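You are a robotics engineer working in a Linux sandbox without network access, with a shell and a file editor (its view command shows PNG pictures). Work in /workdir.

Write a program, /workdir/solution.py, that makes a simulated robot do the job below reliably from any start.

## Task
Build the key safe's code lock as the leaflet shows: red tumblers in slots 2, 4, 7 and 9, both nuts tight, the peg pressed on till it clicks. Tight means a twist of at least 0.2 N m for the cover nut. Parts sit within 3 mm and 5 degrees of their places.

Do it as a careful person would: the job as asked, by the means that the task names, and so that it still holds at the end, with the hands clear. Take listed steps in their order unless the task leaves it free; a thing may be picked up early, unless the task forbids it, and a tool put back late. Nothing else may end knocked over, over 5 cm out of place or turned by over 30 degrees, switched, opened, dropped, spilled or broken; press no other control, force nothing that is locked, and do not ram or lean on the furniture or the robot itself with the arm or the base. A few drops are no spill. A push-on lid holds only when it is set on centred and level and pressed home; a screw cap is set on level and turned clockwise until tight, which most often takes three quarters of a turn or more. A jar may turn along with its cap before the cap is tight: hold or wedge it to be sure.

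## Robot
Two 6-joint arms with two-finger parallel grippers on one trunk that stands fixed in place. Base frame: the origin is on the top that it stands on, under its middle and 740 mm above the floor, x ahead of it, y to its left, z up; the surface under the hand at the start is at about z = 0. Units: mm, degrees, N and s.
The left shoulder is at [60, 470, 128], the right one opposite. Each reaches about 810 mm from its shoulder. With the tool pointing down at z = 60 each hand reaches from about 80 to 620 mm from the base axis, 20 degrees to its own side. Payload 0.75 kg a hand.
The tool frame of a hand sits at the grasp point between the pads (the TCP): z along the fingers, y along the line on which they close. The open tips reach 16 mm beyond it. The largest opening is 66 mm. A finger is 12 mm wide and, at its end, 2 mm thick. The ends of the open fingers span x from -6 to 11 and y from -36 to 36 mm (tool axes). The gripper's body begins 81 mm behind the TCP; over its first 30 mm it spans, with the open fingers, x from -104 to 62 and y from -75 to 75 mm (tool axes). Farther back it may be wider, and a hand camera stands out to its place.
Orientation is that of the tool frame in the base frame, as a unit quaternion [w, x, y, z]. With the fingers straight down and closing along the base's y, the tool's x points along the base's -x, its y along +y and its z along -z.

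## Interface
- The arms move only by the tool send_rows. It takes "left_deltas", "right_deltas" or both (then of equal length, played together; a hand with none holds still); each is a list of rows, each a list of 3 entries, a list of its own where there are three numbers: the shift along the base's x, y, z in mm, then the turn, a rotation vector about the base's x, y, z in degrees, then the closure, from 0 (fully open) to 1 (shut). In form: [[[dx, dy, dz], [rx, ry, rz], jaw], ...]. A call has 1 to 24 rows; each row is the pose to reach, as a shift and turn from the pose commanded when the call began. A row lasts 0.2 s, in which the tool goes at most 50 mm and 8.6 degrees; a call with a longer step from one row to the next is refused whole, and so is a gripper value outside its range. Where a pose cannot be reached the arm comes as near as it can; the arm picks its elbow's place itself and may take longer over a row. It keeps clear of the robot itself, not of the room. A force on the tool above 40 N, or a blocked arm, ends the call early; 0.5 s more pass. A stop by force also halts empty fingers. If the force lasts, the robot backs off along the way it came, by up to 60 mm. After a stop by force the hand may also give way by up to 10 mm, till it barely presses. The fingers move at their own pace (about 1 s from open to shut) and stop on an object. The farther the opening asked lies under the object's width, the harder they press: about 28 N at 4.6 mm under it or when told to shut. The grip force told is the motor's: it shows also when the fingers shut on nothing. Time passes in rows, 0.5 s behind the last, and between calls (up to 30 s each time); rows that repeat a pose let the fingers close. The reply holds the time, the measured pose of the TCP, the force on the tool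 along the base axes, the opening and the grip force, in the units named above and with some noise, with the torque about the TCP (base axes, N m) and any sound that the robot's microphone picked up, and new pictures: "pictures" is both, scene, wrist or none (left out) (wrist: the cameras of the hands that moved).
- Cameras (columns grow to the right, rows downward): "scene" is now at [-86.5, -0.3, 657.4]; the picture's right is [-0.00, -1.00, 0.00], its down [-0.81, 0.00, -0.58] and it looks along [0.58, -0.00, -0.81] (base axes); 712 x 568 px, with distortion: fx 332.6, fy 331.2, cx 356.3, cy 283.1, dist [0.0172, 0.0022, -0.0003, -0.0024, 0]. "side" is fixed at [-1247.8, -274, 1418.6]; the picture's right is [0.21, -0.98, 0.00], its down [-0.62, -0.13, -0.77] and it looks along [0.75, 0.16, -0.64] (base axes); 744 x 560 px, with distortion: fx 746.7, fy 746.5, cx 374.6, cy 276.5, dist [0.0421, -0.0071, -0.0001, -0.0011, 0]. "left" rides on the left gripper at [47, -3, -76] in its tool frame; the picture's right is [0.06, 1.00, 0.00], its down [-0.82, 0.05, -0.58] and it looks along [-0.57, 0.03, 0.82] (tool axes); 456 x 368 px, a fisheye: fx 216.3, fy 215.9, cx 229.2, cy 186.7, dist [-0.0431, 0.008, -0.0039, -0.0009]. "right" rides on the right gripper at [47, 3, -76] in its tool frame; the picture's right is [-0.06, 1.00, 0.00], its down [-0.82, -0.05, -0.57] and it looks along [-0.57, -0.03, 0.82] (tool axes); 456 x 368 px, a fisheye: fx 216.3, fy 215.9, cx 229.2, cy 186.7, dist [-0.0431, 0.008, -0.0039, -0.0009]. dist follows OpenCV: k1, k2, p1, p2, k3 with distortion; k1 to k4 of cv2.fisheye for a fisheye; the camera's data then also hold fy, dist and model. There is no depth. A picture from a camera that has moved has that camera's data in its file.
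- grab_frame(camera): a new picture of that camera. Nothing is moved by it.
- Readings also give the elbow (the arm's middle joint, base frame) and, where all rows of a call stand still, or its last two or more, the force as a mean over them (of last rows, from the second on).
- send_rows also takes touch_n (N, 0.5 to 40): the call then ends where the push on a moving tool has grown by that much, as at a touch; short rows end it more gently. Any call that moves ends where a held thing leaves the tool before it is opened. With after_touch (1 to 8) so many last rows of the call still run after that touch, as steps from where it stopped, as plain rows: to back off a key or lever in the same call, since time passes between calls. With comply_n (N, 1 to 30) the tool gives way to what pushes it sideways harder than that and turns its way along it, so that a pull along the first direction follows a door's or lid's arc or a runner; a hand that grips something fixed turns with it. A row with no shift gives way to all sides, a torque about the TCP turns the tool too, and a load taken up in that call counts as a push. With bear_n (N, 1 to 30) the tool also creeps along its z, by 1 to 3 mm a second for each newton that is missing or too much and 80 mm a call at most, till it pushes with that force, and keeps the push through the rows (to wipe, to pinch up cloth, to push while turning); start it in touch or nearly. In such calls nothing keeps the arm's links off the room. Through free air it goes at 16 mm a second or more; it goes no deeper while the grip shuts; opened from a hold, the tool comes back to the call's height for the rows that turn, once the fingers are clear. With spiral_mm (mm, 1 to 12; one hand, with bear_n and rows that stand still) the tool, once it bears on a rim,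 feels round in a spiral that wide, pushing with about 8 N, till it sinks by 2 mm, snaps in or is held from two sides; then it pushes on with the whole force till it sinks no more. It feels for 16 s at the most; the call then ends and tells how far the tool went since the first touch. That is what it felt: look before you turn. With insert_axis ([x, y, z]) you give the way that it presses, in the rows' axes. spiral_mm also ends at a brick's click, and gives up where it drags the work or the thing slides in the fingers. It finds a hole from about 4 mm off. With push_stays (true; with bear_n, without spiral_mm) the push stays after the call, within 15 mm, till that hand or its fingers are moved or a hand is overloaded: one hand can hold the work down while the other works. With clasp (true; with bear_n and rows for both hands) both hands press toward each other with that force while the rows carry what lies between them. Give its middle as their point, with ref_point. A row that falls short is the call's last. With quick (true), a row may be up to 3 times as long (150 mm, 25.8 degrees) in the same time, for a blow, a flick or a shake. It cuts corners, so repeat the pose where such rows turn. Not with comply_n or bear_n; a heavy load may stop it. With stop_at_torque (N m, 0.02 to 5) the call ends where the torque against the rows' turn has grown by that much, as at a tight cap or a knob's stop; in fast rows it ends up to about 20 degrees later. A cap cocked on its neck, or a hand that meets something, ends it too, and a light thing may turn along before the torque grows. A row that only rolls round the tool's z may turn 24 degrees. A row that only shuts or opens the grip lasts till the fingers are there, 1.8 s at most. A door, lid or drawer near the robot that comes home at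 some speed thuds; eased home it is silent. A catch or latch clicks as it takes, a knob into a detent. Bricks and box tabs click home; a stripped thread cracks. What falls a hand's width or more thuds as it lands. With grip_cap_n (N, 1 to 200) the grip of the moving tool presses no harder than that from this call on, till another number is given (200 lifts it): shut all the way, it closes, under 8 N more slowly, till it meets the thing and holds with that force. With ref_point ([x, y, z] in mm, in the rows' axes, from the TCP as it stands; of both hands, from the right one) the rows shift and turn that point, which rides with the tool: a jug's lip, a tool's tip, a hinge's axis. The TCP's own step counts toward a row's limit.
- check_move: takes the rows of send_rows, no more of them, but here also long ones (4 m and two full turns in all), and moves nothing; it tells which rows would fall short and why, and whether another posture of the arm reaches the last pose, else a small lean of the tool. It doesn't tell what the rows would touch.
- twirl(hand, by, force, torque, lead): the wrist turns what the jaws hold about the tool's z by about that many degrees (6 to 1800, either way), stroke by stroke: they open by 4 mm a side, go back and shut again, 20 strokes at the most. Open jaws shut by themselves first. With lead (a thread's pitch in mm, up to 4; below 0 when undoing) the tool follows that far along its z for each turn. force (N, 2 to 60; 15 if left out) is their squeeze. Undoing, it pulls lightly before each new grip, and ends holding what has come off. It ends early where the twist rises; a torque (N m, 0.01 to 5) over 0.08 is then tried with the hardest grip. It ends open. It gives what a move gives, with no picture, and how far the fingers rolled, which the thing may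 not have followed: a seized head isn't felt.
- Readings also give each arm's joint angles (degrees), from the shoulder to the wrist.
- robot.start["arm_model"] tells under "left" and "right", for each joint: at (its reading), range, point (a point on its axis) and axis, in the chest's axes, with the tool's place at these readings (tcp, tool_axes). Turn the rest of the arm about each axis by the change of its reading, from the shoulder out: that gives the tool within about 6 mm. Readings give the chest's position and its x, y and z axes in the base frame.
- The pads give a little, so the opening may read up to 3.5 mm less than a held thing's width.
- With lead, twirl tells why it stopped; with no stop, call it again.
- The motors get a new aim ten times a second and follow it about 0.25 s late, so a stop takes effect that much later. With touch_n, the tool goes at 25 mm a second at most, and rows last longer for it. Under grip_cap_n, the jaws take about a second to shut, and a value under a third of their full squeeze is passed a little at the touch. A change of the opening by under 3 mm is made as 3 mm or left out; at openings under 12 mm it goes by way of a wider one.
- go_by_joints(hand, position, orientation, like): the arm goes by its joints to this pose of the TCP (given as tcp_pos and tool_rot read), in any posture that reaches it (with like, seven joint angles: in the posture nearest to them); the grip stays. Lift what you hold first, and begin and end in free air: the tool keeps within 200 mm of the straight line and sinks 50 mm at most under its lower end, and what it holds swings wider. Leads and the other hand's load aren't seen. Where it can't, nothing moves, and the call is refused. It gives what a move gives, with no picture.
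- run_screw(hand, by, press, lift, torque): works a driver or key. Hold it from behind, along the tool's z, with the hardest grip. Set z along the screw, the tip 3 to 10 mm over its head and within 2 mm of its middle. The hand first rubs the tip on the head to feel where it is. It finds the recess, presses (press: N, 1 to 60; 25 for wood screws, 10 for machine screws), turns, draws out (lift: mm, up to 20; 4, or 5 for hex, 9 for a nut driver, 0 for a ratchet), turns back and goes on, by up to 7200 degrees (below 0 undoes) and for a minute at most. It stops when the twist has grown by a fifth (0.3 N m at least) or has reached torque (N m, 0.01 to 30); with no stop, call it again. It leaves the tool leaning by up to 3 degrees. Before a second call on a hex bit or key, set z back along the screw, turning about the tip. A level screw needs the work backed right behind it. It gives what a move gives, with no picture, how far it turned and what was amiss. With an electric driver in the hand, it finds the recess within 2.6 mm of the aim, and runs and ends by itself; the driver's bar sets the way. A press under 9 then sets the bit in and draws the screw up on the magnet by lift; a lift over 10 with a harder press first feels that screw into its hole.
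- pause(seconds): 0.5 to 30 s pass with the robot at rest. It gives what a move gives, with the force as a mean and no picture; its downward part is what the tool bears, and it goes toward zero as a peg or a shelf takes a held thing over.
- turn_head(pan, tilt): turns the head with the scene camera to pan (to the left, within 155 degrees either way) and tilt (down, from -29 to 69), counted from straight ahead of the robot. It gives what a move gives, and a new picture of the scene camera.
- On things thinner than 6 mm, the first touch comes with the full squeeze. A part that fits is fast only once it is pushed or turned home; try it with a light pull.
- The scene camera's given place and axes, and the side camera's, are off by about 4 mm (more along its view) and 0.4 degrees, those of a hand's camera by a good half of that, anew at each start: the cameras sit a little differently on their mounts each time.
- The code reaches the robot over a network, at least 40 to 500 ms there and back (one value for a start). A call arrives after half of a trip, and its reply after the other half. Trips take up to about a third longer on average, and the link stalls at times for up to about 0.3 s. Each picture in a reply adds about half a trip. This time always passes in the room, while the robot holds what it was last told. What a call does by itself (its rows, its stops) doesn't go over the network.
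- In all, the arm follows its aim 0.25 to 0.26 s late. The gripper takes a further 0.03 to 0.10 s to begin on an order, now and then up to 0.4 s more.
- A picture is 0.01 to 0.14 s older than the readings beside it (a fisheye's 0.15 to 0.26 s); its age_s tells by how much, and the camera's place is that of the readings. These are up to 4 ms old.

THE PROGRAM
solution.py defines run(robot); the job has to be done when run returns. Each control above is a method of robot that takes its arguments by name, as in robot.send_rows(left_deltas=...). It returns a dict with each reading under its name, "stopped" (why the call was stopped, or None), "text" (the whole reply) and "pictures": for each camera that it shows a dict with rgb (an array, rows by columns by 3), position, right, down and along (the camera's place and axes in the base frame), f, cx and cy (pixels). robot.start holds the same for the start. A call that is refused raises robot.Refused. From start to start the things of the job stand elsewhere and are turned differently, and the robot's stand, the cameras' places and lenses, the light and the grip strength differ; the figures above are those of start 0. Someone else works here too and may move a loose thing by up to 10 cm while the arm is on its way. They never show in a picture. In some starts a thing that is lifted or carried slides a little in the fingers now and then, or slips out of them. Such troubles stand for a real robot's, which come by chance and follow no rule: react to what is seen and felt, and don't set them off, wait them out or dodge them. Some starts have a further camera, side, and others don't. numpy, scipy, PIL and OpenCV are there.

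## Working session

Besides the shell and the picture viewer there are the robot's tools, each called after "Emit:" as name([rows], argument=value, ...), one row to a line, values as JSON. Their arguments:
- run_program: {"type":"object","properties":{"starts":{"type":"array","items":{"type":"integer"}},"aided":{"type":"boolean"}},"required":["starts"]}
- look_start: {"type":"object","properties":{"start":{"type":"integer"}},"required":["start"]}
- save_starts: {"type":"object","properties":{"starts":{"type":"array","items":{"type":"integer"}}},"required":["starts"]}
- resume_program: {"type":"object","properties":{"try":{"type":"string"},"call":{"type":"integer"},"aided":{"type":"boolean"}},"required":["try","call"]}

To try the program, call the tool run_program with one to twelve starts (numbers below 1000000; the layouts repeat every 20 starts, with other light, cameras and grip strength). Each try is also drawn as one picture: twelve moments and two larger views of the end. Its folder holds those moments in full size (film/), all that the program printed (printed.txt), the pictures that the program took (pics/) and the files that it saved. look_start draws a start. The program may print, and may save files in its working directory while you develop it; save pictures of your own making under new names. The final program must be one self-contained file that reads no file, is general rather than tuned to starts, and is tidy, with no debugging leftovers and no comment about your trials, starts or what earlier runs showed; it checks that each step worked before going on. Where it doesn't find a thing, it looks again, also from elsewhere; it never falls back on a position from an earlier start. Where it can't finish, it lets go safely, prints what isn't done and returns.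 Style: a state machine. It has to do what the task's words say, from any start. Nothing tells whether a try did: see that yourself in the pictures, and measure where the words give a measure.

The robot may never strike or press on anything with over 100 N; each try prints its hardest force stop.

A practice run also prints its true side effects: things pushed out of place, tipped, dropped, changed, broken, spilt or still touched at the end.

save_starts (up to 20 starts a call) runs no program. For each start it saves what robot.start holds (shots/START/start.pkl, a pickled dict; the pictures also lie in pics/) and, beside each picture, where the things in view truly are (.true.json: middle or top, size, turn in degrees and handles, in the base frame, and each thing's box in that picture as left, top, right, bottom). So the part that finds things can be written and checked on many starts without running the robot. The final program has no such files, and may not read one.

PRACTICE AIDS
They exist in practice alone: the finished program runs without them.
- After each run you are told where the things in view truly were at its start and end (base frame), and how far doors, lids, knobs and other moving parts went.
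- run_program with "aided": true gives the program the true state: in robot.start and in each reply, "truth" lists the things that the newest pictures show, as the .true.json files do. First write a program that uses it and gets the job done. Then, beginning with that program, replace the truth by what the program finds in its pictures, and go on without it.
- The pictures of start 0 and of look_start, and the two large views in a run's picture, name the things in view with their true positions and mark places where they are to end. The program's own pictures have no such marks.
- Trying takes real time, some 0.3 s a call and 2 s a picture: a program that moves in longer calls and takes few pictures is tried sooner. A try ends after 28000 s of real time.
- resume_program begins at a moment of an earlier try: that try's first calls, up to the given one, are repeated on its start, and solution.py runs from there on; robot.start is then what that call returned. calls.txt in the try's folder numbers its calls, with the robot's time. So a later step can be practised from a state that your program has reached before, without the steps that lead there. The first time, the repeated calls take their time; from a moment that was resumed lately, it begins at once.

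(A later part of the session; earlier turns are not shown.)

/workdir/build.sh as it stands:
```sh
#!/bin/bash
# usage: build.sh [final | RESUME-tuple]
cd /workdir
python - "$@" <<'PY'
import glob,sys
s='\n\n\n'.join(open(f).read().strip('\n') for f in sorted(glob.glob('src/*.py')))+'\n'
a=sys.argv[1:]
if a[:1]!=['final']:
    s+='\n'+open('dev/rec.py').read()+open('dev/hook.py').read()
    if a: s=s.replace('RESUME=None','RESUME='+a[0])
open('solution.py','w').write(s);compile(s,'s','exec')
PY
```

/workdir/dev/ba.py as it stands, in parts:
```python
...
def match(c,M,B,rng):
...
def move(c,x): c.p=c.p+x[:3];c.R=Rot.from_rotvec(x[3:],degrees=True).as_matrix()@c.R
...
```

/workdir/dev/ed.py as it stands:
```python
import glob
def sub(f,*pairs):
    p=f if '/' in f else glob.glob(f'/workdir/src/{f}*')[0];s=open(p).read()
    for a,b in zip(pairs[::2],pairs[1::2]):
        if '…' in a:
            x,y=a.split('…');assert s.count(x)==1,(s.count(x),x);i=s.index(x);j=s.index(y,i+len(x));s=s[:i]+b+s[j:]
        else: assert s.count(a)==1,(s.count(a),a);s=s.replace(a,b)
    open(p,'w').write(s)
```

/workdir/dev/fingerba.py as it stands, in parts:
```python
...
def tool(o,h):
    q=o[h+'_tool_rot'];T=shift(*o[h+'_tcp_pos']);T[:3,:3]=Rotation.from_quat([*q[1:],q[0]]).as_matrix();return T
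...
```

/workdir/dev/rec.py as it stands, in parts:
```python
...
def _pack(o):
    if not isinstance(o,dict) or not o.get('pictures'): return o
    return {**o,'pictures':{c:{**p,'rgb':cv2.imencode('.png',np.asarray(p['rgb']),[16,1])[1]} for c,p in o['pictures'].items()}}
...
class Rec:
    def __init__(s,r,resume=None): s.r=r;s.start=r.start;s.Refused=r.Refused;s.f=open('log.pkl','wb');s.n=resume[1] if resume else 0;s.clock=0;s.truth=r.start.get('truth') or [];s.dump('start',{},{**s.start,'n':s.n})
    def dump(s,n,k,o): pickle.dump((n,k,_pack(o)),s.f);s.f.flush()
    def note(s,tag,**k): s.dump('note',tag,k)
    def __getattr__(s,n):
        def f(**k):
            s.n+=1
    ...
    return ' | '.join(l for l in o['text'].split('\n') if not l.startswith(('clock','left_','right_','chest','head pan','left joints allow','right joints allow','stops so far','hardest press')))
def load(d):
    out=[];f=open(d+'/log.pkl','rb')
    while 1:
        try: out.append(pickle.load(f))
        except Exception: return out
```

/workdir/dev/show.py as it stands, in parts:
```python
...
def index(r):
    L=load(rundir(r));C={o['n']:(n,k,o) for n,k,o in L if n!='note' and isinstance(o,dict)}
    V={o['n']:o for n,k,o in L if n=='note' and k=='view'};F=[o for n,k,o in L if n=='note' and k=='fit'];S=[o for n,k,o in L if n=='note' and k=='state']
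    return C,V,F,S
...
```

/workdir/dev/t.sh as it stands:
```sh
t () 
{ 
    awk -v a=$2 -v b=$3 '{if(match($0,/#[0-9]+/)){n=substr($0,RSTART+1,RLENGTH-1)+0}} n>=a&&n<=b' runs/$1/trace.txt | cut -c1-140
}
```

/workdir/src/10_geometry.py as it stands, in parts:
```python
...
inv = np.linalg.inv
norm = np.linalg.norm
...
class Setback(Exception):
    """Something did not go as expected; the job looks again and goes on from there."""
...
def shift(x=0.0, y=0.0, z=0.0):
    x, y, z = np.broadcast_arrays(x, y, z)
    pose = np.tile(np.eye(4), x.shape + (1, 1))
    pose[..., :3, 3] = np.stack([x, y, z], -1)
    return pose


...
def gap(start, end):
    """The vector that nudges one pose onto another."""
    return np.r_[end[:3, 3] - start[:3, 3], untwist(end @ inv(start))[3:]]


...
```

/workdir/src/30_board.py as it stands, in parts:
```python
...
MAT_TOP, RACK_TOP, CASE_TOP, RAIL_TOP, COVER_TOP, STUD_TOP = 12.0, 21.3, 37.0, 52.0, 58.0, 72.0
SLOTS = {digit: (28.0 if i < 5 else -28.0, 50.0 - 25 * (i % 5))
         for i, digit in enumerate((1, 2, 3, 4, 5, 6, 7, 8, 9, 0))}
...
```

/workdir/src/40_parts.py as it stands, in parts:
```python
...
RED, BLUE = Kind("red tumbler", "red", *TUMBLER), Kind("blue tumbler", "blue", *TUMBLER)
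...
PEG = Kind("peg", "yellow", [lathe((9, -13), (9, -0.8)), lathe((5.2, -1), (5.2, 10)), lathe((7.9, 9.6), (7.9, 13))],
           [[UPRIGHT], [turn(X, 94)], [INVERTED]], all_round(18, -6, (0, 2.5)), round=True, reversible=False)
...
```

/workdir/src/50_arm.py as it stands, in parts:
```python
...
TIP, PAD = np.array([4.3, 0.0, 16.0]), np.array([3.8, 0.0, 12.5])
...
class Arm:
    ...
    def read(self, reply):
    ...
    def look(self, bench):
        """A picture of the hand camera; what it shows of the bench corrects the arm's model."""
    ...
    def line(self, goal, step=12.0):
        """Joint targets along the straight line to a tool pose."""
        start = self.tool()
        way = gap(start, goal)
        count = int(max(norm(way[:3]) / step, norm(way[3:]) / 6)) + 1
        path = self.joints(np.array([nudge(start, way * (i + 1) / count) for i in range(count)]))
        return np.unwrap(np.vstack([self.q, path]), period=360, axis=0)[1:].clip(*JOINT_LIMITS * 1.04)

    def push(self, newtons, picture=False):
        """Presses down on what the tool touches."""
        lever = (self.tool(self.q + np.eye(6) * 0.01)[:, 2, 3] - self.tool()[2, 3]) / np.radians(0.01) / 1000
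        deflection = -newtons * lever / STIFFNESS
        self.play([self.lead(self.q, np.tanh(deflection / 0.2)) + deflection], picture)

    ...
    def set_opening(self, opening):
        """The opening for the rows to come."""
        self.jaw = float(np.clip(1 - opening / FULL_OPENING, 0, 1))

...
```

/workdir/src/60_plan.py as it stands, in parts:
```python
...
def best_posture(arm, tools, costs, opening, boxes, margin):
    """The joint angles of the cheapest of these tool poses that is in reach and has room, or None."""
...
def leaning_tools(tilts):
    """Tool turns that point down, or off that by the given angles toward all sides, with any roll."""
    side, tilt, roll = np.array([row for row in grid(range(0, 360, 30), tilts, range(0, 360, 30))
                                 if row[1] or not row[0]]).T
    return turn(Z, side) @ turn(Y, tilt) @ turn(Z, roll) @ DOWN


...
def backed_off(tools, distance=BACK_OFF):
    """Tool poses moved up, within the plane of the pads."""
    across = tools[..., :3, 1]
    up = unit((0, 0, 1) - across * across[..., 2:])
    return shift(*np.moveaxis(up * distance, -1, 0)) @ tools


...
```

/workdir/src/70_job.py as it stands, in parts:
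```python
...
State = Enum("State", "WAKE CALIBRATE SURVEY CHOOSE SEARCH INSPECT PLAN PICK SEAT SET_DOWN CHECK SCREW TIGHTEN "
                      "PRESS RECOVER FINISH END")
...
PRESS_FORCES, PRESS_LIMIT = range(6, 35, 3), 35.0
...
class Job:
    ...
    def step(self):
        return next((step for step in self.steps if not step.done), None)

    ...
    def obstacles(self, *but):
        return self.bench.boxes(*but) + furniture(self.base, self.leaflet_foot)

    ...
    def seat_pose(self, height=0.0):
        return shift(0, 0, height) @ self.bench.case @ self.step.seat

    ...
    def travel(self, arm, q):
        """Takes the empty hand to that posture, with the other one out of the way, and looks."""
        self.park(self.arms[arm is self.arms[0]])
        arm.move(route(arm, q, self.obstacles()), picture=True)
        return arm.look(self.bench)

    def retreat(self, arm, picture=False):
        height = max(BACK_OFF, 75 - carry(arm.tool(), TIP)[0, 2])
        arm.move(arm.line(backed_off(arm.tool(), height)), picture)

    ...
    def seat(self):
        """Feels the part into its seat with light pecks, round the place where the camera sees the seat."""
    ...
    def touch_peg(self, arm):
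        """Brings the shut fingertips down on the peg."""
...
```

```bash
cd /workdir; . dev/t.sh; t 034_start41 570 624 | cut -c1-110; echo; t 034_start46 528 581 | cut -c1-150
```

```text
SURVEY #570 t1115 [peg] 
CHOOSE #572 t1120 [peg] 
INSPECT #572 t1120 [peg] peg [107 -265.3 20.5]
  found #574 peg [106.8 -265.2 20.7] t86 s0.87 
PLAN #574 t1127 [peg] 
PICK #574 t1127 [peg] right w18 o32 c3.2 tilt 44/50 seat pad[0 0 -6]
  follow_part #576 d[0.8 -0.3 -0.1 0 0 0.2] s0.94 
  reg #577 NONE
  follow_part #577 d[0 0.2 0 0 0.2 -0.2] s0.98 
  reg #579 NONE
  follow_part #579 d[1 0.1 -0.4 0 -0.2 -0.1] s0.97 
  load #581 h[-0.4 0.1 -1.6 0 1 0] s0.97/0.97 o16.9 seat[109.1 -263.9 -35.1] 
SEAT #581 t1142 [peg] 
  load #582 h[-0.5 0 -1.6 -0.2 1.7 -0.6] s0.63/0.59 o16.9 seat[-1.6 1.6 26.9] 
  load #583 h[-0.2 0.3 -1.5 0.4 0.3 0.9] s0.65/0.74 o16.9 seat[-0.6 -0.2 13.3] 
  load #584 h[-0.1 0.3 -1.5 0.4 0.4 1] s0.77/0.78 o16.9 seat[-0.7 1.2 9.3] 
  lower - [-0.5 0.3 5.1] F[-0.7, 4.0, 4.5]
  load #586 h[-0.1 0.4 -1.5 0.4 0.6 1] s0.69/0.64 o16.9 seat[-0.8 0.5 7] 
  lower - [-1.8 0.8 5.1] F[0.2, 1.0, 3.4]
  load #588 h[-0.5 0.1 -1.7 0 2.4 0] s0.59/0.72 o16.9 seat[-1.5 -1 7.8] 
  lower - [-0.3 1.5 4.3] F[3.0, 14.0, -1.3]
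  load #590 h[0 0.1 -1.5 0.3 0.6 0.7] s0.52/0.55 o16.9 seat[0.7 1 8.5] 
  lower - [-0.5 0.1 5] F[-0.6, 0.0, 2.9]
  load #592 h[-0.2 0.5 -1.5 0.5 0.3 1.2] s0.74/0.77 o16.9 seat[-1.4 -1.4 7.2] 
  lower - [-1.3 -0.4 4.9] F[-1.2, -12.3, 1.4]
  load #594 h[-0.4 0.5 -1.5 0.3 -0.1 0.7] s0.61/0.72 o16.9 seat[0.3 -0.8 6.7] 
  lower - [1.2 -0.8 4.6] F[-1.2, 0.6, 4.3]
  load #596 h[-0.9 0.2 -1.6 0 0.1 -0.1] s0.75/0.72 o16.9 seat[1.3 0.2 8.2] 
  lower - [0.5 0.5 3.6] F[-1.2, 4.0, 7.9]
  load #599 h[-0.4 -0.1 -1.6 0.1 2.1 0.5] s0.55/0.58 o16.9 seat[0 -2.2 7.5] 
  lower - [-0.7 -1.8 4.3] F[0.6, 14.0, -0.5]
  load #601 h[-0.2 0.5 -1.5 0.3 -1.6 0.3] s0.77/0.77 o16.9 seat[2.1 -0.8 8.3] 
  lower - [1.5 -0.2 4.3] F[-0.1, -13.1, 0.7]
  load #603 h[0.1 0.1 -1.5 -0.2 -1.8 -0.6] s0.73/0.72 o16.9 seat[-1.4 0.6 6.6] 
  lower - [-0.3 1.8 5.1] F[1.0, 16.9, 0.3]
  load #605 h[0.2 -0.1 -1.5 -0.2 -1.2 -0.4] s0.73/0.74 o16.9 seat[0.6 -1.2 7.8] 
  lower - [0.4 -1.7 5.3] F[-0.4, -5.3, 3.7]
  load #607 h[-0.5 0.1 -1.6 -0.1 1 -0.3] s0.74/0.70 o16.9 seat[0.6 1.3 8.6] 
  lower + [-0.3 1.8 1.6] F[-1.3, 12.7, 4.9]
  lower + [-0.4 1.8 1.6] F[-1.9, -6.7, 6.1]
  load #612 h[-0.4 0.2 -1.5 0.3 -0.9 0.7] s0.86/0.77 o16.9 seat[-0.1 1.7 2.1] 
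CHECK #614 t1183 [peg] 
  check #616 d[0.9 0.1 1.4 0.9 1.9 -0.1] s0.77 
PRESS #616 t1193 [peg] 
  push 6 tip[-0.2 0.1 101.8] F[-0.2, 1.7, 8.7] 
  push 9 tip[-0.7 0.6 100.3] F[0.8, 1.0, 10.1] 
  push 12 tip[-0.9 0.8 96.3] F[-1.6, -3.9, 9.4] heard: snap
SURVEY #623 t1204 [] 
FINISH #623 t1204 [] 
!! the lock is built

CHOOSE #528 t1111 [peg] 
INSPECT #528 t1111 [peg] peg [151.2 -220.9 20.9]
  found #530 peg [153.2 -220.5 20.5] t86 s0.93 
PLAN #530 t1118 [peg] 
PICK #530 t1118 [peg] right w18 o32 c4.3 tilt 24/70 seat pad[0 0 -6]
  follow_part #531 d[0.1 0 0 -0.3 0.4 0.5] s0.91 
  follow_part #532 d[-0.1 0.3 -0.1 0.3 -0.1 -0.2] s0.92 
  follow_part #534 d[0.2 -0.6 -0.1 -0.1 0.1 -0.4] s0.92 
  follow_part #536 d[-0.2 0.3 0 -0.2 0.2 0.7] s0.90 
  load #538 h[-0.2 -0.3 -0.9 -0.2 0 0.4] s0.96/0.95 o16.8 seat[152.3 -219.7 -38.5] 
SEAT #538 t1132 [peg] 
  reg #539 NONE
  load #539 h[0 -0.3 -1 -0.1 -1.6 0.4] s0.96/0.96 o16.7 seat[-1.8 1.2 29.7] 
  load #540 h[0.1 -0.3 -1.1 -0.1 -1.5 0.4] s0.94/0.94 o16.7 seat[0.6 0.1 14.8] 
  load #541 h[0.1 -0.3 -1.1 -0.1 -1.6 0.4] s0.95/0.96 o16.7 seat[0.3 0.2 8.9] 
  lower - [-0.2 0.5 4.7] F[1.7, 3.7, 3.5]
  load #543 h[0.1 -0.3 -1.1 -0.1 -1.5 0.3] s0.96/0.96 o16.7 seat[-1.2 0.2 6.3] 
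  lower - [-1.3 0.7 5] F[-0.6, -6.0, 2.7]
  load #545 h[0 -0.3 -1 -0.1 -1.7 0.5] s0.95/0.94 o16.7 seat[-1.1 -1.2 5.5] 
  lower + [-0.7 0.4 2.1] F[-0.1, 7.9, 5.1]
  lower + [-0.7 0.4 1.9] F[-1.0, -1.2, 6.2]
  reg #550 NONE
  load #550 h[0.1 -0.3 -1.1 -0.1 -1.4 0.3] s0.94/0.94 o16.7 seat[-0.8 0.4 1.8] 
CHECK #552 t1154 [peg] 
  check #554 d[0.4 -0.2 1.3 -0.1 -0.4 0.2] s0.76 
PRESS #554 t1161 [peg] 
  push 6 tip[-2.9 3.3 101.1] F[0.0, -2.1, 7.1] 
  push 9 tip[-3.8 5.2 99.8] F[2.5, 7.3, 13.4] 
  push 12 tip[-4.1 4.9 99.4] F[1.7, 0.6, 14.4] 
  push 15 tip[-4.7 6 99] F[1.9, 4.4, 19.1] 
  push 18 tip[-4.7 6 99] F[2.1, 3.2, 20.1] 
  push 21 tip[-4.7 6 99] F[4.1, 6.4, 24.8] 
  push 24 tip[-4.7 6 98.9] F[1.8, 2.8, 24.6] 
  push 27 tip[-4.8 6 98.9] F[5.8, 9.7, 32.1] 
  push 30 tip[-4.9 5.9 98.9] F[3.1, 7.8, 33.2] 
!! press: stopped in row 1 (right hand): the force on the tool passed its limit at 40 N (the readings are from after the stop); the commande
RECOVER #567 t1180 [peg] 
SURVEY #570 t1186 [peg] 
CHOOSE #571 t1186 [peg] 
CHECK #571 t1186 [peg] 
  check #573 d[-0.8 0.8 -1.3 -1.5 -1 0.3] s0.70 
PRESS #573 t1195 [peg] 
  push 6 tip[1.6 -1.7 98.8] F[-0.4, -5.9, 6.9] 
  push 9 tip[3.3 -3.9 96.7] F[0.6, -0.5, 9.9] heard: snap
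SURVEY #579 t1205 [] 
FINISH #579 t1205 [] 
!! the lock is built
```

```bash
cd /workdir; for d in runs/034_*; do echo == $d; awk '/^TIGHTEN/{on=1;printf "\nT:"} /^SURVEY|^RECOVER/{on=0} on&&/roll/{sub(/M/,"",$5);printf " %s",$5; if($6!~/o3[3-9]/) printf "(%s)",substr($6,2)} on&&/follow_nut/{printf "\n   |"}' $d/trace.txt; echo; done
```

```text
== runs/034_start41

T:
   | 0.12 0.14 0.05 0.14 0.23(25.0) 0.18(24.7) 0.13(24.4) 0.17(24.4) 0.33(24.2) 0.44(24.2)
   | 0.02 0.1 0.1 0.08 0.44(24.4) 0.39(24.4)
T:
   |
   | 0.11 0.09 0.07 0.07 0.36(24.4) 0.4(24.4) 0.37(24.7) 0.35(24.7) 0.22(25.0) 0.26(24.7)
   | 0.09 0.05 0.1 0.04 0.31(25.0) 0.23(24.7) 0.13(24.4) 0.27(24.4) 0.42(24.4) 0.38(24.7)
== runs/034_start42

T:
   | 0.14 0.11 0.1 0.11 0.52(24.6) 0.5(24.6)
T:
   |
   | 0.16 0.16 0.09 0.07 0.35(24.2) 0.51(24.2) 0.51(24.4)
== runs/034_start43

T:
   | 0.16 0.14 0.09 0.13 0.23(24.2) 0.43(24.2) 0.46(24.5) 0.54(24.5)
T:
   |
   | 0.14 0.16 0.11 0.09 0.47(24.5) 0.43(24.7)
== runs/034_start44

T:
   | 0.14 0.04 0.14 0.08 0.32(24.8) 0.32(24.8) 0.24(24.6) 0.27(24.4) 0.4(24.4) 0.42(24.4)
   | 0.08 0.12 0.08 0.09 0.54(24.4) 0.53(24.4)
T:
   |
   | 0.08 0.08 0.1 0.11 0.17(24.2) 0.31(24.2) 0.38(24.2) 0.41(24.2) 0.46(24.4)
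== runs/034_start45

T:
   | 0.11 0.11 0.07 0.09 0.3(24.4) 0.39(24.4) 0.42(24.4) 0.39(24.7) 0.29(25.0) 0.25(25.0)
   | 0.14 0.1 0.13 0.1 0.25(25.0) 0.23(24.7) 0.24(24.7) 0.22(24.4) 0.35(24.4) 0.53(24.4)
T:
   |
   | 0.11 0.09 0.08 0.1 0.43(24.7) 0.33(25.0) 0.28(25.0) 0.23(24.7) 0.17(24.4) 0.25(24.4)
   |
   | 0.14 0.11 0.11 0.08 0.23(24.4) 0.4(24.4) 0.48(24.4)
== runs/034_start46

T:
   | 0.03 0.07 0.06 0.06 0.37(24.8) 0.35(24.8) 0.24(24.6) 0.25(24.4) 0.4(24.2) 0.48(24.2)
T:
   |
   | 0.11 0.11 0.08 0.1 0.54(24.4) 0.62(24.4)
```

```bash
cd /workdir; for d in runs/034_* runs/029_* runs/032_*; do echo == $d; awk '/^PRESS/{on=1} /^SURVEY|^RECOVER/{on=0} on&&/push|reg/{print}' $d/trace.txt | cut -c1-90| head -5; done; python - <<'E'
import re,glob,numpy as np,collections
D=collections.defaultdict(list)
for f in glob.glob('runs/034_*/trace.txt')+glob.glob('runs/029_*/trace.txt'):
    st=None
    for l in open(f):
        m=re.match(r'([A-Z_]+) #\d+ t\d+ \[(.*?)\]',l)
        if m: st=m[1];name=m[2].split()[0] if 'tumb' in m[2] else (m[2].split() or [''])[-1]
        m=re.match(r'  lower (.) \[(.*?)\] F\[(.*?)\]',l)
        if m and st=='SEAT' and m[1]=='-': D[name].append([*map(float,m[2].split()),float(m[3].split(',')[2])])
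for k,v in D.items():
    print(k,len(v)); print('  ',' '.join('(%.1f %.1f|%.1f F%.0f)'%tuple(x) for x in v))
E
```

```text
== runs/034_start41
  push 6 tip[-0.2 0.1 101.8] F[-0.2, 1.7, 8.7] 
  push 9 tip[-0.7 0.6 100.3] F[0.8, 1.0, 10.1] 
  push 12 tip[-0.9 0.8 96.3] F[-1.6, -3.9, 9.4] heard: snap
== runs/034_start42
  push 6 tip[2.1 -0.8 101.3] F[1.0, -0.5, 9.3] 
  push 9 tip[1.9 -0.9 98] F[1.0, -1.8, 10.4] heard: snap
== runs/034_start43
  push 6 tip[0.4 0.1 100.5] F[2.0, -4.2, 10.7] 
  push 9 tip[0.4 0.1 100.1] F[1.7, -2.5, 11.5] 
  push 12 tip[0.1 0.3 96.3] F[-2.0, 5.2, 9.3] heard: snap
== runs/034_start44
  push 6 tip[-0.2 -0.1 101.7] F[1.3, 1.8, 8.1] 
  push 9 tip[0.2 -0.3 100.7] F[1.0, 3.2, 11.1] 
  push 12 tip[-0.4 -0.5 97] F[1.1, 4.9, 11.2] heard: snap
== runs/034_start45
  push 6 tip[0 0.3 100.6] F[-0.7, -0.5, 7.4] 
  push 9 tip[-0.2 0.1 100.3] F[-1.0, 0.5, 11.2] 
  push 12 tip[-0.3 0.1 96.5] F[3.0, 4.7, 12.7] heard: snap
== runs/034_start46
  push 6 tip[-2.9 3.3 101.1] F[0.0, -2.1, 7.1] 
  push 9 tip[-3.8 5.2 99.8] F[2.5, 7.3, 13.4] 
  push 12 tip[-4.1 4.9 99.4] F[1.7, 0.6, 14.4] 
  push 15 tip[-4.7 6 99] F[1.9, 4.4, 19.1] 
  push 18 tip[-4.7 6 99] F[2.1, 3.2, 20.1] 
== runs/029_start23
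  push 6 tip[-0.1 1.2 101.1] F[0.0, 0.9, 6.0] 
  push 9 tip[-0.1 1.2 100.6] F[0.5, -1.4, 11.3] 
  push 12 tip[0.5 2.6 97] F[2.6, -4.8, 12.3] heard: snap
== runs/029_start24
== runs/029_start37
  push 6 tip[2.5 1.1 100.4] F[-2.6, -5.3, 8.4] 
  push 9 tip[2.7 1.2 97.6] F[0.1, 0.7, 10.5] heard: snap
== runs/029_start38
== runs/032_start38
  push 6 tip[2.2 0.3 101.3] F[-1.0, -2.7, 7.8] 
  push 9 tip[1.8 0.2 100.1] F[0.8, 3.2, 11.4] 
  push 12 tip[1.7 0 97] F[0.9, 2.8, 11.9] heard: snap
tumbler 88
   (0.3 -0.5|11.9 F9) (0.0 0.3|11.7 F10) (0.6 -1.4|11.6 F12) (2.6 1.0|12.6 F11) (-4.0 -0.1|13.1 F5) (1.3 -0.2|13.5 F14) (-0.3 -0.1|12.4 F12) (0.4 -0.4|11.7 F11) (-0.2 -0.4|12.8 F12) (2.8 0.1|13.6 F13) (-0.3 -0.6|12.6 F6) (0.5 -1.0|13.0 F12) (1.3 -0.7|13.4 F12) (0.3 -0.3|12.0 F9) (-0.5 -0.4|15.9 F5) (-0.2 1.3|15.0 F7) (-0.1 -2.5|15.6 F4) (0.1 -1.1|12.2 F7) (0.3 -0.4|15.4 F6) (2.9 0.2|15.0 F4) (-3.6 -0.7|14.6 F3) (1.1 -0.5|14.8 F12) (0.5 -0.8|13.6 F12) (2.0 0.0|14.1 F14) (-1.1 -1.4|13.4 F14) (2.1 -0.9|13.3 F13) (0.5 -1.4|13.9 F13) (0.5 -0.3|12.4 F11) (0.2 -1.1|12.5 F9) (1.5 0.3|13.8 F12) (1.3 0.3|13.7 F12) (-1.7 -0.7|13.5 F11) (1.3 -1.1|13.5 F10) (2.3 -0.6|13.2 F5) (-0.9 -1.4|12.7 F10) (1.3 -1.3|12.8 F6) (0.7 -1.1|13.2 F10) (1.9 -0.1|14.1 F12) (0.3 -0.6|12.6 F8) (1.2 -1.0|13.9 F14) (0.8 -2.8|13.9 F13) (-2.0 -2.0|13.8 F10) (1.6 0.5|13.5 F10) (0.0 -0.7|11.9 F11) (0.3 0.1|14.0 F12) (-0.5 -0.4|12.4 F9) (1.1 -1.8|15.0 F7) (-2.4 -2.5|14.8 F6) (0.1 -3.1|14.7 F6) (-0.4 -1.8|13.1 F8) (-1.0 -1.9|12.9 F9) (-1.0 -3.8|14.8 F6) (1.9 0.4|12.9 F8) (1.1 -0.4|12.0 F11) (0.6 -2.3|12.3 F11) (1.7 0.0|12.2 F4) (0.4 -0.8|12.3 F5) (0.1 -2.3|16.9 F2) (1.4 -2.8|15.2 F2) (-0.1 -0.9|12.0 F6) (-1.7 -5.2|13.7 F5) (1.3 -2.3|12.8 F12) (1.7 0.6|13.2 F11) (0.7 -2.5|13.1 F11) (3.1 -0.5|13.7 F8) (-1.2 -0.7|12.2 F11) (0.8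 -1.3|13.1 F6) (-1.1 -2.8|13.7 F14) (1.9 -0.3|13.3 F14) (0.1 -1.0|12.6 F12) (2.4 0.4|13.2 F9) (-0.4 -1.6|13.2 F12) (0.0 -3.6|13.4 F11) (0.7 -1.3|12.7 F10) (-2.3 -2.5|13.9 F10) (-1.3 -2.5|13.2 F10) (-0.7 -1.9|11.9 F9) (0.1 -0.5|12.2 F9) (0.6 -2.2|13.5 F12) (2.2 -1.8|13.6 F11) (0.6 -0.2|13.7 F11) (2.3 -0.2|14.5 F5) (0.1 0.5|12.5 F13) (1.3 1.8|14.0 F12) (1.2 -0.6|14.0 F13) (-0.7 2.2|13.7 F12) (-1.0 -0.7|11.9 F4) (2.8 -0.5|13.6 F13)
peg 34
   (-0.5 0.3|5.1 F4) (-1.8 0.8|5.1 F3) (-0.3 1.5|4.3 F-1) (-0.5 0.1|5.0 F3) (-1.3 -0.4|4.9 F1) (1.2 -0.8|4.6 F4) (0.5 0.5|3.6 F8) (-0.7 -1.8|4.3 F-0) (1.5 -0.2|4.3 F1) (-0.3 1.8|5.1 F0) (0.4 -1.7|5.3 F4) (0.7 -0.1|2.4 F6) (-0.2 0.5|4.7 F4) (-1.3 0.7|5.0 F3) (-0.4 0.0|4.4 F4) (1.9 -0.2|5.6 F2) (-0.4 0.5|4.2 F4) (-0.7 0.2|4.3 F4) (2.0 0.2|3.1 F4) (1.4 -0.5|6.7 F3) (-0.1 1.1|4.0 F4) (0.9 -0.8|4.7 F2) (0.0 0.1|4.7 F4) (0.9 0.5|4.8 F4) (1.9 0.5|3.9 F2) (0.4 0.6|5.4 F3) (-1.8 -0.1|4.4 F0) (0.8 0.6|2.6 F5) (-0.5 0.4|5.1 F0) (-0.7 -0.9|4.5 F1) (1.8 0.7|5.7 F2) (-2.5 0.1|4.3 F-1) (0.7 0.4|3.2 F0) (-0.6 1.0|4.0 F3)
spring 15
   (0.1 0.2|12.5 F4) (0.7 1.8|12.8 F4) (-0.3 -1.7|11.7 F6) (0.1 0.2|11.2 F3) (-1.2 -1.3|11.2 F4) (1.3 -0.4|13.2 F12) (-0.1 1.3|12.3 F6) (0.5 1.2|12.9 F7) (0.9 1.4|12.3 F4) (0.6 0.4|13.4 F-1) (1.0 3.2|12.6 F7) (0.3 1.0|12.9 F9) (1.3 -0.3|12.2 F10) (-0.4 0.8|13.2 F8) (-0.2 0.3|12.0 F11)
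nut 11
   (-0.6 0.7|10.0 F3) (2.4 0.0|7.0 F7) (-0.1 1.4|8.0 F2) (2.5 0.5|8.3 F1) (0.6 1.6|6.7 F8) (0.6 1.2|7.9 F-1) (-0.3 1.3|8.0 F3) (-2.2 -1.0|8.1 F4) (0.7 1.8|7.0 F6) (0.5 -0.7|7.2 F11) (1.5 -0.3|7.1 F10)
slide 4
   (-0.1 0.2|12.2 F-2) (-0.2 0.9|6.3 F12) (0.6 -2.1|13.4 F2) (0.7 1.9|13.0 F3)
cover 31
   (-0.3 0.8|17.7 F1) (1.3 0.1|17.9 F3) (4.2 -0.4|18.6 F8) (0.6 1.1|18.5 F7) (-1.5 1.5|22.4 F6) (-3.7 -0.9|18.5 F3) (-4.0 -0.8|18.3 F10) (-4.6 -1.7|20.2 F4) (-4.0 -1.6|20.0 F12) (-4.5 -1.5|19.7 F5) (3.1 -1.5|17.7 F2) (-2.5 -0.5|18.3 F-0) (1.9 1.7|17.7 F1) (-2.0 0.8|18.1 F4) (1.1 -0.5|17.3 F5) (-0.4 1.9|17.6 F3) (4.5 0.3|17.9 F1) (-1.4 0.5|18.2 F3) (4.6 -0.7|18.1 F2) (5.7 0.0|18.1 F2) (0.5 2.4|25.8 F7) (-0.5 0.5|25.2 F8) (2.2 2.3|25.7 F7) (-0.4 2.1|23.5 F3) (-2.2 -0.1|2.8 F10) (-1.7 -0.8|4.4 F10) (5.4 -0.9|19.4 F6) (-0.3 2.5|20.6 F3) (2.2 0.1|20.2 F2) (2.2 0.7|19.9 F3) (1.0 -0.9|20.2 F6)
```

```bash
cd /workdir; python - <<'E'
import sys;sys.path.insert(0,'dev')
from ed import sub
sub('70','''    It meets the rim at entry above that, is let go at release, and is then screwed or pressed on by home.
''','''    It meets the rim at entry above that, is let go at release, and is then screwed or pressed on by home.
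    firmness is how far the arm may lag behind its aim while it feels for the seat.
''','''    home: float = 0.0
''','''    home: float = 0.0
    firmness: float = 2.2
''','''shift(*SLOTS[digit], 38)) for digit in digits),''','''shift(*SLOTS[digit], 38), firmness=4.5)
              for digit in digits),''','''shift(0, 0, 88), 5, 0, 2)]''','''shift(0, 0, 88), 5, 0, 2, 3.8)]''',
'''4.5 if step.kind in (RED, BLUE) else 2.2)''','''step.firmness)''',
'''PRESS_FORCES, PRESS_LIMIT = range(6, 35, 3), 35.0''','''PRESS_FORCES, PRESS_LIMIT = range(3, 35, 3), 33.0''',
'''    def touch_peg(self, arm):…    # ------------------------------------------------------------ setbacks''','''    def press_peg(self, arm, aim, play):
        """Presses there harder and harder, while the fingertips stay within play of the aim. Gives their offset."""
        arm.move(arm.line(shift(0, 0, 4) @ aim, 5), picture=True)
        arm.look(self.bench)
        arm.move(arm.line(shift(0, 0, -1.5) @ aim, 5))
        for newtons in PRESS_FORCES:
            miss = gap(aim @ shift(*TIP), arm.tool() @ shift(*TIP))[:2]
            if norm(miss) > play or norm(arm.reply[arm.side + "_contact_force"]) > PRESS_LIMIT:
                break
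            arm.push(newtons)
            if arm.clicked:
                break
        return miss

    def press(self):
        """Presses on the middle of the peg with the shut fingertips till it clicks."""
        arm, misses = self.transfer.arm, [np.zeros(2)]
        above = self.seat_pose(PEG.half[2] + 14) @ leaning_tools([0]) @ shift(*-TIP)
        q = best_posture(arm, above, 0, 0, self.obstacles(self.step.part), 5)
        if q is None:
            raise Setback("no room to press")
        in_case = inv(self.bench.case) @ shift(0, 0, -14) @ arm.tool(q)
        arm.set_opening(0)
        self.travel(arm, q)
        for play in np.linspace(2.5, 5, 6):
            misses.append(self.press_peg(arm, shift(*-np.mean(misses, 0)) @ self.bench.case @ in_case, play))
            arm.move(arm.line(backed_off(arm.tool(), 14)))
            if arm.clicked:
                self.retreat(arm)
                self.step.done = True
                return State.SURVEY
        raise Setback("the peg has not clicked")

''')
sub('30','MAT_TOP, RACK_TOP, CASE_TOP, RAIL_TOP, COVER_TOP, STUD_TOP = 12.0, 21.3, 37.0, 52.0, 58.0, 72.0','MAT_TOP, RACK_TOP, CASE_TOP, RAIL_TOP, STUD_TOP = 12.0, 21.3, 37.0, 52.0, 72.0')
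E
grep -n COVER_TOP src/* dev/*.py | head
python - <<'E'
# keep dev logs under 40 MB per file: split into chunks
import re
p='/workdir/dev/rec.py';s=open(p).read()
s=s.replace("s.f=open('log.pkl','wb');","s.i=0;s.f=open('log00.pkl','wb');")
s=s.replace("    def dump(s,n,k,o): pickle.dump((n,k,_pack(o)),s.f);s.f.flush()\n","""    def dump(s,n,k,o):
        if s.f.tell()>30e6: s.f.close();s.i+=1;s.f=open('log%02d.pkl'%s.i,'wb')
        pickle.dump((n,k,_pack(o)),s.f);s.f.flush()
""")
i=s.index('def load(d):')
s=s[:i]+'''def load(d):
    import glob
    out=[]
    for p in sorted(glob.glob(d+'/log*.pkl')):
        f=open(p,'rb')
        while 1:
            try: out.append(pickle.load(f))
            except Exception: break
    return out
'''
open(p,'w').write(s)
E
grep -n "log.pkl" dev/*.py | head; ./build.sh; awk 'length>120{print FILENAME": "FNR}' src/*
```

```text
dev/ba.py:90:        for e in pickle.load(open(f'runs/005_start{s}/log.pkl','rb')):
dev/e6.py:3:    import os;print(os.getcwd(),os.path.exists('/workdir/runs/016_start0/log.pkl'))
dev/exp_ident.py:24:    pickle.dump(LOG,open('log.pkl','wb'))
```

Emit:
run_program(starts=[47,48,49,50,51,52,53])

```text
start 47: the program ran to its end; ended at 969 s after 546 calls; force stops 0; side effects: none; picture: runs/035_start47/film.png
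truly, at the start (base frame, mm): lock slide middle [469.0, -2.0, 24.0], turned -175.0 degrees; return spring middle [474.0, 127.0, 25.0], turned -170.0 degrees; plain tumbler middle [373.0, 360.0, 14.0], turned -105.0 degrees; code tumbler middle [307.0, 320.0, 26.0], turned -23.0 degrees; plain tumbler middle [171.0, -57.0, 14.0], turned 50.0 degrees; code tumbler middle [174.0, 155.0, 14.0], turned -174.0 degrees; plain tumbler middle [443.0, 303.0, 26.0], turned -31.0 degrees; plain tumbler middle [164.0, 249.0, 14.0], turned -102.0 degrees; code tumbler middle [378.0, 109.0, 26.0], turned -64.0 degrees; plain tumbler middle [283.0, 247.0, 26.0], turned 168.0 degrees; code tumbler middle [228.0, 131.0, 26.0], turned 57.0 degrees; plain tumbler middle [423.0, 241.0, 26.0], turned -47.0 degrees; lock cover middle [275.0, -235.0, 33.0], turned -90.0 degrees; cover nut middle [441.0, -93.0, 19.0], turned 101.0 degrees; cover nut middle [473.0, -316.0, 19.0], turned 97.0 degrees; key peg middle [418.0, -325.0, 21.0], turned -174.0 degrees
truly, at the end (base frame, mm): lock cover middle [305.0, -1.0, 66.0], turned -90.0 degrees; cover nut middle [305.0, 83.0, 64.0], turned 115.0 degrees; cover nut middle [305.0, -83.0, 64.0], turned 122.0 degrees; key peg middle [305.0, -1.0, 85.0], turned -18.0 degrees; letter box door of flat 7 middle [262.0, -596.0, 267.0], turned to 0.0 degrees (shut 0.0, open 88.0); letter flap of flat 7 middle [262.0, -596.0, 300.0], turned to -0.0 degrees (shut 0.0, open 80.0); letter box door of flat 5 middle [262.0, -596.0, 392.0], turned to 0.0 degrees (shut 0.0, open 88.0); letter box lock of flat 7 middle [162.0, -610.0, 250.0], turned to 0.0 degrees (shut 0.0, open 90.0); letter box door of flat 8 middle [-8.0, -596.0, 267.0], turned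 to 0.0 degrees (shut 0.0, open 88.0)
truly, parts that move: letter box door of flat 7 turns from 0 (shut) to 88 (open) degrees: 0 at the start, 0 to 0 on the way, 0 at the end; letter flap of flat 7 turns from 0 (shut) to 80 (open) degrees: -0 at the start, -0 to -0 on the way, -0 at the end; letter box door of flat 5 turns from 0 (shut) to 88 (open) degrees: 0 at the start, 0 to 0 on the way, 0 at the end; letter box lock of flat 7 turns from 0 (shut) to 90 (open) degrees: 0 at the start, 0 to 0 on the way, 0 at the end; letter box door of flat 8 turns from 0 (shut) to 88 (open) degrees: 0 at the start, 0 to 0 on the way, 0 at the end
done 16 calls 546 attempts [2, 5, 2, 2, 2, 2, 2, 2, 2, 2, 2, 2, 2, 2, 2, 2]

start 48: the program ran to its end; ended at 1327 s after 732 calls; force stops 0; side effects: none; picture: runs/035_start48/film.png
truly, at the start (base frame, mm): lock slide middle [359.0, 209.0, 24.0], turned -139.0 degrees; return spring middle [409.0, -56.0, 25.0], turned 144.0 degrees; plain tumbler middle [396.0, 273.0, 26.0], turned 23.0 degrees; code tumbler middle [281.0, 370.0, 4.0], turned 63.0 degrees; plain tumbler middle [166.0, 217.0, 26.0], turned -105.0 degrees; code tumbler middle [130.0, 198.0, 14.0], turned 155.0 degrees; plain tumbler middle [324.0, 145.0, 26.0], turned 0.0 degrees; plain tumbler middle [112.0, -64.0, 14.0], turned 116.0 degrees; code tumbler middle [300.0, 150.0, 26.0], turned -90.0 degrees; plain tumbler middle [124.0, 141.0, 14.0], turned -75.0 degrees; code tumbler middle [179.0, 340.0, 26.0], turned 9.0 degrees; plain tumbler middle [357.0, 371.0, 7.0], turned 4.0 degrees; lock cover middle [225.0, -235.0, 33.0], turned -90.0 degrees; cover nut middle [355.0, -216.0, 19.0], turned -101.0 degrees; cover nut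 middle [308.0, -288.0, 19.0], turned -45.0 degrees; key peg middle [350.0, -328.0, 21.0], turned 143.0 degrees
truly, at the end (base frame, mm): lock slide middle [255.0, 11.0, 36.0], turned 90.0 degrees; return spring middle [254.0, -55.0, 37.0], turned 163.0 degrees; plain tumbler middle [227.0, 0.0, 38.0], turned 91.0 degrees; code tumbler middle [227.0, -25.0, 38.0], turned 90.0 degrees; plain tumbler middle [227.0, 49.0, 38.0], turned -90.0 degrees; code tumbler middle [283.0, -25.0, 38.0], turned -90.0 degrees; plain tumbler middle [283.0, 50.0, 38.0], turned 90.0 degrees; plain tumbler middle [283.0, 0.0, 38.0], turned 90.0 degrees; code tumbler middle [283.0, 24.0, 38.0], turned -90.0 degrees; code tumbler middle [227.0, 25.0, 38.0], turned 90.0 degrees; lock cover middle [256.0, 0.0, 66.0], turned -90.0 degrees; cover nut middle [255.0, 83.0, 64.0], turned -73.0 degrees; cover nut middle [255.0, -83.0, 64.0], turned -22.0 degrees; key peg middle [255.0, 0.0, 85.0], turned 136.0 degrees; letter box door of flat 7 middle [212.0, -596.0, 267.0], turned to 0.0 degrees (shut 0.0, open 88.0); letter flap of flat 7 middle [212.0, -596.0, 300.0], turned to -0.0 degrees (shut 0.0, open 80.0)
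truly, parts that move: letter box door of flat 7 turns from 0 (shut) to 88 (open) degrees: 0 at the start, 0 to 0 on the way, 0 at the end; letter flap of flat 7 turns from 0 (shut) to 80 (open) degrees: -0 at the start, -0 to -0 on the way, -0 at the end
done 16 calls 732 attempts [5, 2, 2, 2, 2, 3, 2, 2, 2, 2, 2, 2, 2, 8, 9, 2]

start 49: the program ran to its end; ended at 1064 s after 700 calls; force stops 0; side effects: none; picture: runs/035_start49/film.png
truly, at the start (base frame, mm): lock slide middle [395.0, -164.0, 24.0], turned -35.0 degrees; return spring middle [390.0, 191.0, 25.0], turned -68.0 degrees; plain tumbler middle [290.0, 338.0, 26.0], turned -39.0 degrees; code tumbler middle [431.0, 222.0, 26.0], turned 83.0 degrees; plain tumbler middle [249.0, 144.0, 26.0], turned -28.0 degrees; code tumbler middle [120.0, 275.0, 14.0], turned -102.0 degrees; plain tumbler middle [263.0, 257.0, 26.0], turned 76.0 degrees; plain tumbler middle [115.0, 97.0, 4.0], turned -175.0 degrees; code tumbler middle [389.0, 349.0, 26.0], turned 59.0 degrees; plain tumbler middle [248.0, 198.0, 26.0], turned -174.0 degrees; code tumbler middle [207.0, 372.0, 4.0], turned -20.0 degrees; plain tumbler middle [337.0, 251.0, 26.0], turned -46.0 degrees; lock cover middle [225.0, -235.0, 33.0], turned -90.0 degrees; cover nut middle [343.0, 116.0, 19.0], turned 167.0 degrees; cover nut middle [330.0, -348.0, 19.0], turned -90.0 degrees; key peg middle [388.0, -278.0, 21.0], turned 148.0 degrees
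truly, at the end (base frame, mm): lock slide middle [255.0, 11.0, 36.0], turned 90.0 degrees; return spring middle [255.0, -55.0, 37.0], turned -93.0 degrees; plain tumbler middle [290.0, 338.0, 26.0], turned -39.0 degrees; code tumbler middle [283.0, 25.0, 38.0], turned 90.0 degrees; plain tumbler middle [249.0, 144.0, 26.0], turned -28.0 degrees; code tumbler middle [283.0, -25.0, 38.0], turned -90.0 degrees; plain tumbler middle [263.0, 257.0, 26.0], turned 76.0 degrees; plain tumbler middle [115.0, 97.0, 4.0], turned -175.0 degrees; code tumbler middle [227.0, 25.0, 38.0], turned 90.0 degrees; plain tumbler middle [248.0, 198.0, 26.0], turned -174.0 degrees; code tumbler middle [207.0, 372.0, 4.0], turned -20.0 degrees; plain tumbler middle [337.0, 251.0, 26.0], turned -46.0 degrees; lock cover middle [225.0, -235.0, 33.0], turned -90.0 degrees; cover nut middle [343.0, 116.0, 19.0], turned 167.0 degrees; cover nut middle [330.0, -348.0, 19.0], turned -90.0 degrees; key peg middle [387.0, -280.0, 21.0], turned -142.0 degrees
done 5 calls 700 attempts [2, 2, 2, 2, 2, 61, 0, 0, 0, 0, 0, 0, 0, 0, 0, 0]

start 50: the program ran to its end; ended at 1129 s after 612 calls; force stops 0; side effects: none; picture: runs/035_start50/film.png
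truly, at the start (base frame, mm): lock slide middle [320.0, 157.0, 24.0], turned 24.0 degrees; return spring middle [283.0, 14.0, 25.0], turned 174.0 degrees; plain tumbler middle [303.0, 230.0, 26.0], turned 50.0 degrees; code tumbler middle [223.0, 192.0, 26.0], turned -103.0 degrees; plain tumbler middle [129.0, 239.0, 26.0], turned -148.0 degrees; code tumbler middle [134.0, 155.0, 26.0], turned 72.0 degrees; plain tumbler middle [242.0, 335.0, 26.0], turned -79.0 degrees; plain tumbler middle [194.0, 182.0, 26.0], turned -124.0 degrees; code tumbler middle [355.0, 300.0, 26.0], turned 90.0 degrees; plain tumbler middle [99.0, 84.0, 26.0], turned -46.0 degrees; code tumbler middle [69.0, 168.0, 4.0], turned -106.0 degrees; plain tumbler middle [204.0, 134.0, 26.0], turned 33.0 degrees; lock cover middle [175.0, -235.0, 33.0], turned -90.0 degrees; cover nut middle [368.0, -170.0, 19.0], turned 26.0 degrees; cover nut middle [260.0, -171.0, 19.0], turned -71.0 degrees; key peg middle [295.0, -339.0, 21.0], turned 67.0 degrees
truly, at the end (base frame, mm): lock slide middle [205.0, 11.0, 36.0], turned -90.0 degrees; plain tumbler middle [177.0, 0.0, 38.0], turned 90.0 degrees; code tumbler middle [233.0, -25.0, 38.0], turned -90.0 degrees; plain tumbler middle [177.0, 50.0, 38.0], turned -90.0 degrees; code tumbler middle [233.0, 25.0, 38.0], turned 90.0 degrees; plain tumbler middle [177.0, -51.0, 38.0], turned -90.0 degrees; plain tumbler middle [233.0, -51.0, 38.0], turned -90.0 degrees; code tumbler middle [177.0, 25.0, 38.0], turned 90.0 degrees; plain tumbler middle [233.0, -1.0, 38.0], turned -90.0 degrees; code tumbler middle [177.0, -25.0, 38.0], turned 90.0 degrees; plain tumbler middle [233.0, 49.0, 38.0], turned 90.0 degrees; lock cover middle [205.0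, -1.0, 66.0], turned -90.0 degrees; cover nut middle [205.0, -83.0, 64.0], turned 48.0 degrees; cover nut middle [205.0, 83.0, 64.0], turned -64.0 degrees; key peg middle [204.0, -2.0, 85.0], turned -11.0 degrees; letter box door of flat 7 middle [162.0, -596.0, 267.0], turned to 0.0 degrees (shut 0.0, open 88.0)
truly, parts that move: letter box door of flat 7 turns from 0 (shut) to 88 (open) degrees: 0 at the start, 0 to 0 on the way, 0 at the end
done 16 calls 612 attempts [2, 6, 2, 2, 2, 3, 2, 2, 2, 2, 2, 2, 2, 3, 2, 2]

start 51: the program ran to its end; ended at 1021 s after 552 calls; force stops 0; side effects: none; picture: runs/035_start51/film.png
truly, at the start (base frame, mm): lock slide middle [436.0, 79.0, 24.0], turned 21.0 degrees; return spring middle [477.0, 140.0, 25.0], turned 0.0 degrees; plain tumbler middle [449.0, 259.0, 26.0], turned 179.0 degrees; code tumbler middle [308.0, 248.0, 26.0], turned 131.0 degrees; plain tumbler middle [179.0, 68.0, 14.0], turned 151.0 degrees; code tumbler middle [178.0, -7.0, 14.0], turned -132.0 degrees; plain tumbler middle [371.0, 348.0, 26.0], turned -157.0 degrees; plain tumbler middle [183.0, -150.0, 14.0], turned 177.0 degrees; code tumbler middle [389.0, 280.0, 26.0], turned -92.0 degrees; plain tumbler middle [217.0, 313.0, 26.0], turned -170.0 degrees; code tumbler middle [294.0, 336.0, 26.0], turned -73.0 degrees; plain tumbler middle [378.0, 223.0, 26.0], turned 135.0 degrees; lock cover middle [275.0, -235.0, 33.0], turned -90.0 degrees; cover nut middle [465.0, -185.0, 19.0], turned -157.0 degrees; cover nut middle [444.0, -345.0, 19.0], turned -164.0 degrees; key peg middle [372.0, -222.0, 21.0], turned 179.0 degrees
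truly, at the end (base frame, mm): lock cover middle [305.0, 0.0, 66.0], turned -90.0 degrees; cover nut middle [305.0, 83.0, 64.0], turned -144.0 degrees; cover nut middle [305.0, -83.0, 64.0], turned -142.0 degrees; key peg middle [305.0, 0.0, 84.0], turned 161.0 degrees; letter box door of flat 7 middle [262.0, -596.0, 267.0], turned to 0.0 degrees (shut 0.0, open 88.0)
truly, parts that move: letter box door of flat 7 turns from 0 (shut) to 88 (open) degrees: 0 at the start, 0 to 0 on the way, 0 at the end; letter box door of flat 8 turns from 0 (shut) to 88 (open) degrees: 0 at the start, 0 to 0 on the way, 0 at the end; letter flap of flat 7 turns from 0 (shut) to 80 (open) degrees: -0 at the start, -0 to -0 on the way, -0 at the end; letter box door of flat 5 turns from 0 (shut) to 88 (open) degrees: 0 at the start, 0 to 0 on the way, 0 at the end; letter box lock of flat 7 turns from 0 (shut) to 90 (open) degrees: 0 at the start, 0 to 0 on the way, 0 at the end; letter flap of flat 5 turns from 0 (shut) to 80 (open) degrees: -0 at the start, -0 to -0 on the way, -0 at the end; letter box lock of flat 5 turns from 0 (shut) to 90 (open) degrees: 0 at the start, 0 to 0 on the way, 0 at the end
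done 16 calls 552 attempts [2, 2, 2, 2, 2, 2, 2, 2, 2, 2, 2, 2, 2, 2, 2, 2]

start 52: the program ran to its end; ended at 1059 s after 615 calls; force stops 0; side effects: none; picture: runs/035_start52/film.png
truly, at the start (base frame, mm): lock slide middle [400.0, -44.0, 24.0], turned 53.0 degrees; return spring middle [396.0, 100.0, 25.0], turned 144.0 degrees; plain tumbler middle [388.0, 318.0, 26.0], turned 4.0 degrees; code tumbler middle [338.0, 282.0, 26.0], turned -19.0 degrees; plain tumbler middle [166.0, 56.0, 26.0], turned -27.0 degrees; code tumbler middle [165.0, 122.0, 26.0], turned 28.0 degrees; plain tumbler middle [250.0, 156.0, 26.0], turned 162.0 degrees; plain tumbler middle [120.0, 66.0, 14.0], turned 27.0 degrees; code tumbler middle [377.0, 236.0, 26.0], turned -51.0 degrees; plain tumbler middle [232.0, 383.0, 4.0], turned 12.0 degrees; code tumbler middle [174.0, -4.0, 26.0], turned 134.0 degrees; plain tumbler middle [251.0, 347.0, 26.0], turned -179.0 degrees; lock cover middle [225.0, -235.0, 33.0], turned -90.0 degrees; cover nut middle [432.0, -182.0, 19.0], turned 117.0 degrees; cover nut middle [307.0, -136.0, 19.0], turned -67.0 degrees; key peg middle [401.0, -276.0, 21.0], turned -12.0 degrees
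truly, at the end (base frame, mm): lock cover middle [255.0, -1.0, 66.0], turned -90.0 degrees; cover nut middle [254.0, -83.0, 64.0], turned 130.0 degrees; cover nut middle [255.0, 83.0, 64.0], turned -58.0 degrees; key peg middle [254.0, -1.0, 85.0], turned 162.0 degrees; letter box door of flat 7 middle [212.0, -596.0, 267.0], turned to 0.0 degrees (shut 0.0, open 88.0); letter flap of flat 7 middle [212.0, -596.0, 300.0], turned to -0.0 degrees (shut 0.0, open 80.0); letter box lock of flat 7 middle [112.0, -610.0, 250.0], turned to 0.0 degrees (shut 0.0, open 90.0); key safe lock leaflet middle [586.0, 58.0, 133.0], turned -90.0 degrees
truly, parts that move: letter box door of flat 7 turns from 0 (shut) to 88 (open) degrees: 0 at the start, 0 to 0 on the way, 0 at the end; letter flap of flat 7 turns from 0 (shut) to 80 (open) degrees: -0 at the start, -0 to -0 on the way, -0 at the end; letter box lock of flat 7 turns from 0 (shut) to 90 (open) degrees: 0 at the start, 0 to 0 on the way, 0 at the end; letter box door of flat 5 turns from 0 (shut) to 88 (open) degrees: 0 at the start, 0 to 0 on the way, 0 at the end; letter flap of flat 5 turns from 0 (shut) to 80 (open) degrees: -0 at the start, -0 to -0 on the way, -0 at the end
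done 16 calls 615 attempts [2, 2, 2, 2, 2, 2, 2, 2, 2, 2, 2, 5, 2, 2, 2, 2]

start 53: the program ran to its end; ended at 1065 s after 512 calls; force stops 0; side effects: none; picture: runs/035_start53/film.png
truly, at the start (base frame, mm): lock slide middle [401.0, -184.0, 24.0], turned -123.0 degrees; return spring middle [429.0, -2.0, 25.0], turned -89.0 degrees; plain tumbler middle [329.0, -17.0, 26.0], turned -178.0 degrees; code tumbler middle [325.0, 190.0, 26.0], turned 131.0 degrees; plain tumbler middle [111.0, 345.0, 7.0], turned 75.0 degrees; code tumbler middle [122.0, 252.0, 7.0], turned 90.0 degrees; plain tumbler middle [325.0, 279.0, 26.0], turned 83.0 degrees; plain tumbler middle [228.0, 122.0, 26.0], turned -70.0 degrees; code tumbler middle [379.0, 241.0, 26.0], turned 88.0 degrees; plain tumbler middle [176.0, 341.0, 26.0], turned 169.0 degrees; code tumbler middle [145.0, 180.0, 26.0], turned -21.0 degrees; plain tumbler middle [384.0, 332.0, 26.0], turned -91.0 degrees; lock cover middle [225.0, -235.0, 33.0], turned -90.0 degrees; cover nut middle [395.0, -71.0, 19.0], turned 64.0 degrees; cover nut middle [358.0, -321.0, 19.0], turned -145.0 degrees; key peg middle [369.0, -275.0, 21.0], turned -149.0 degrees
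truly, at the end (base frame, mm): lock cover middle [255.0, -1.0, 66.0], turned -90.0 degrees; cover nut middle [255.0, 83.0, 64.0], turned 75.0 degrees; cover nut middle [255.0, -83.0, 64.0], turned -131.0 degrees; key peg middle [255.0, -1.0, 85.0], turned -3.0 degrees; key safe lock leaflet middle [589.0, 131.0, 133.0], turned -93.0 degrees
truly, parts that move: letter box door of flat 7 turns from 0 (shut) to 88 (open) degrees: 0 at the start, 0 to 0 on the way, 0 at the end; letter flap of flat 7 turns from 0 (shut) to 80 (open) degrees: -0 at the start, -0 to -0 on the way, -0 at the end; letter box door of flat 5 turns from 0 (shut) to 88 (open) degrees: 0 at the start, 0 to 0 on the way, 0 at the end
done 16 calls 512 attempts [2, 3, 2, 2, 2, 2, 2, 2, 2, 2, 2, 2, 2, 2, 2, 2]
```

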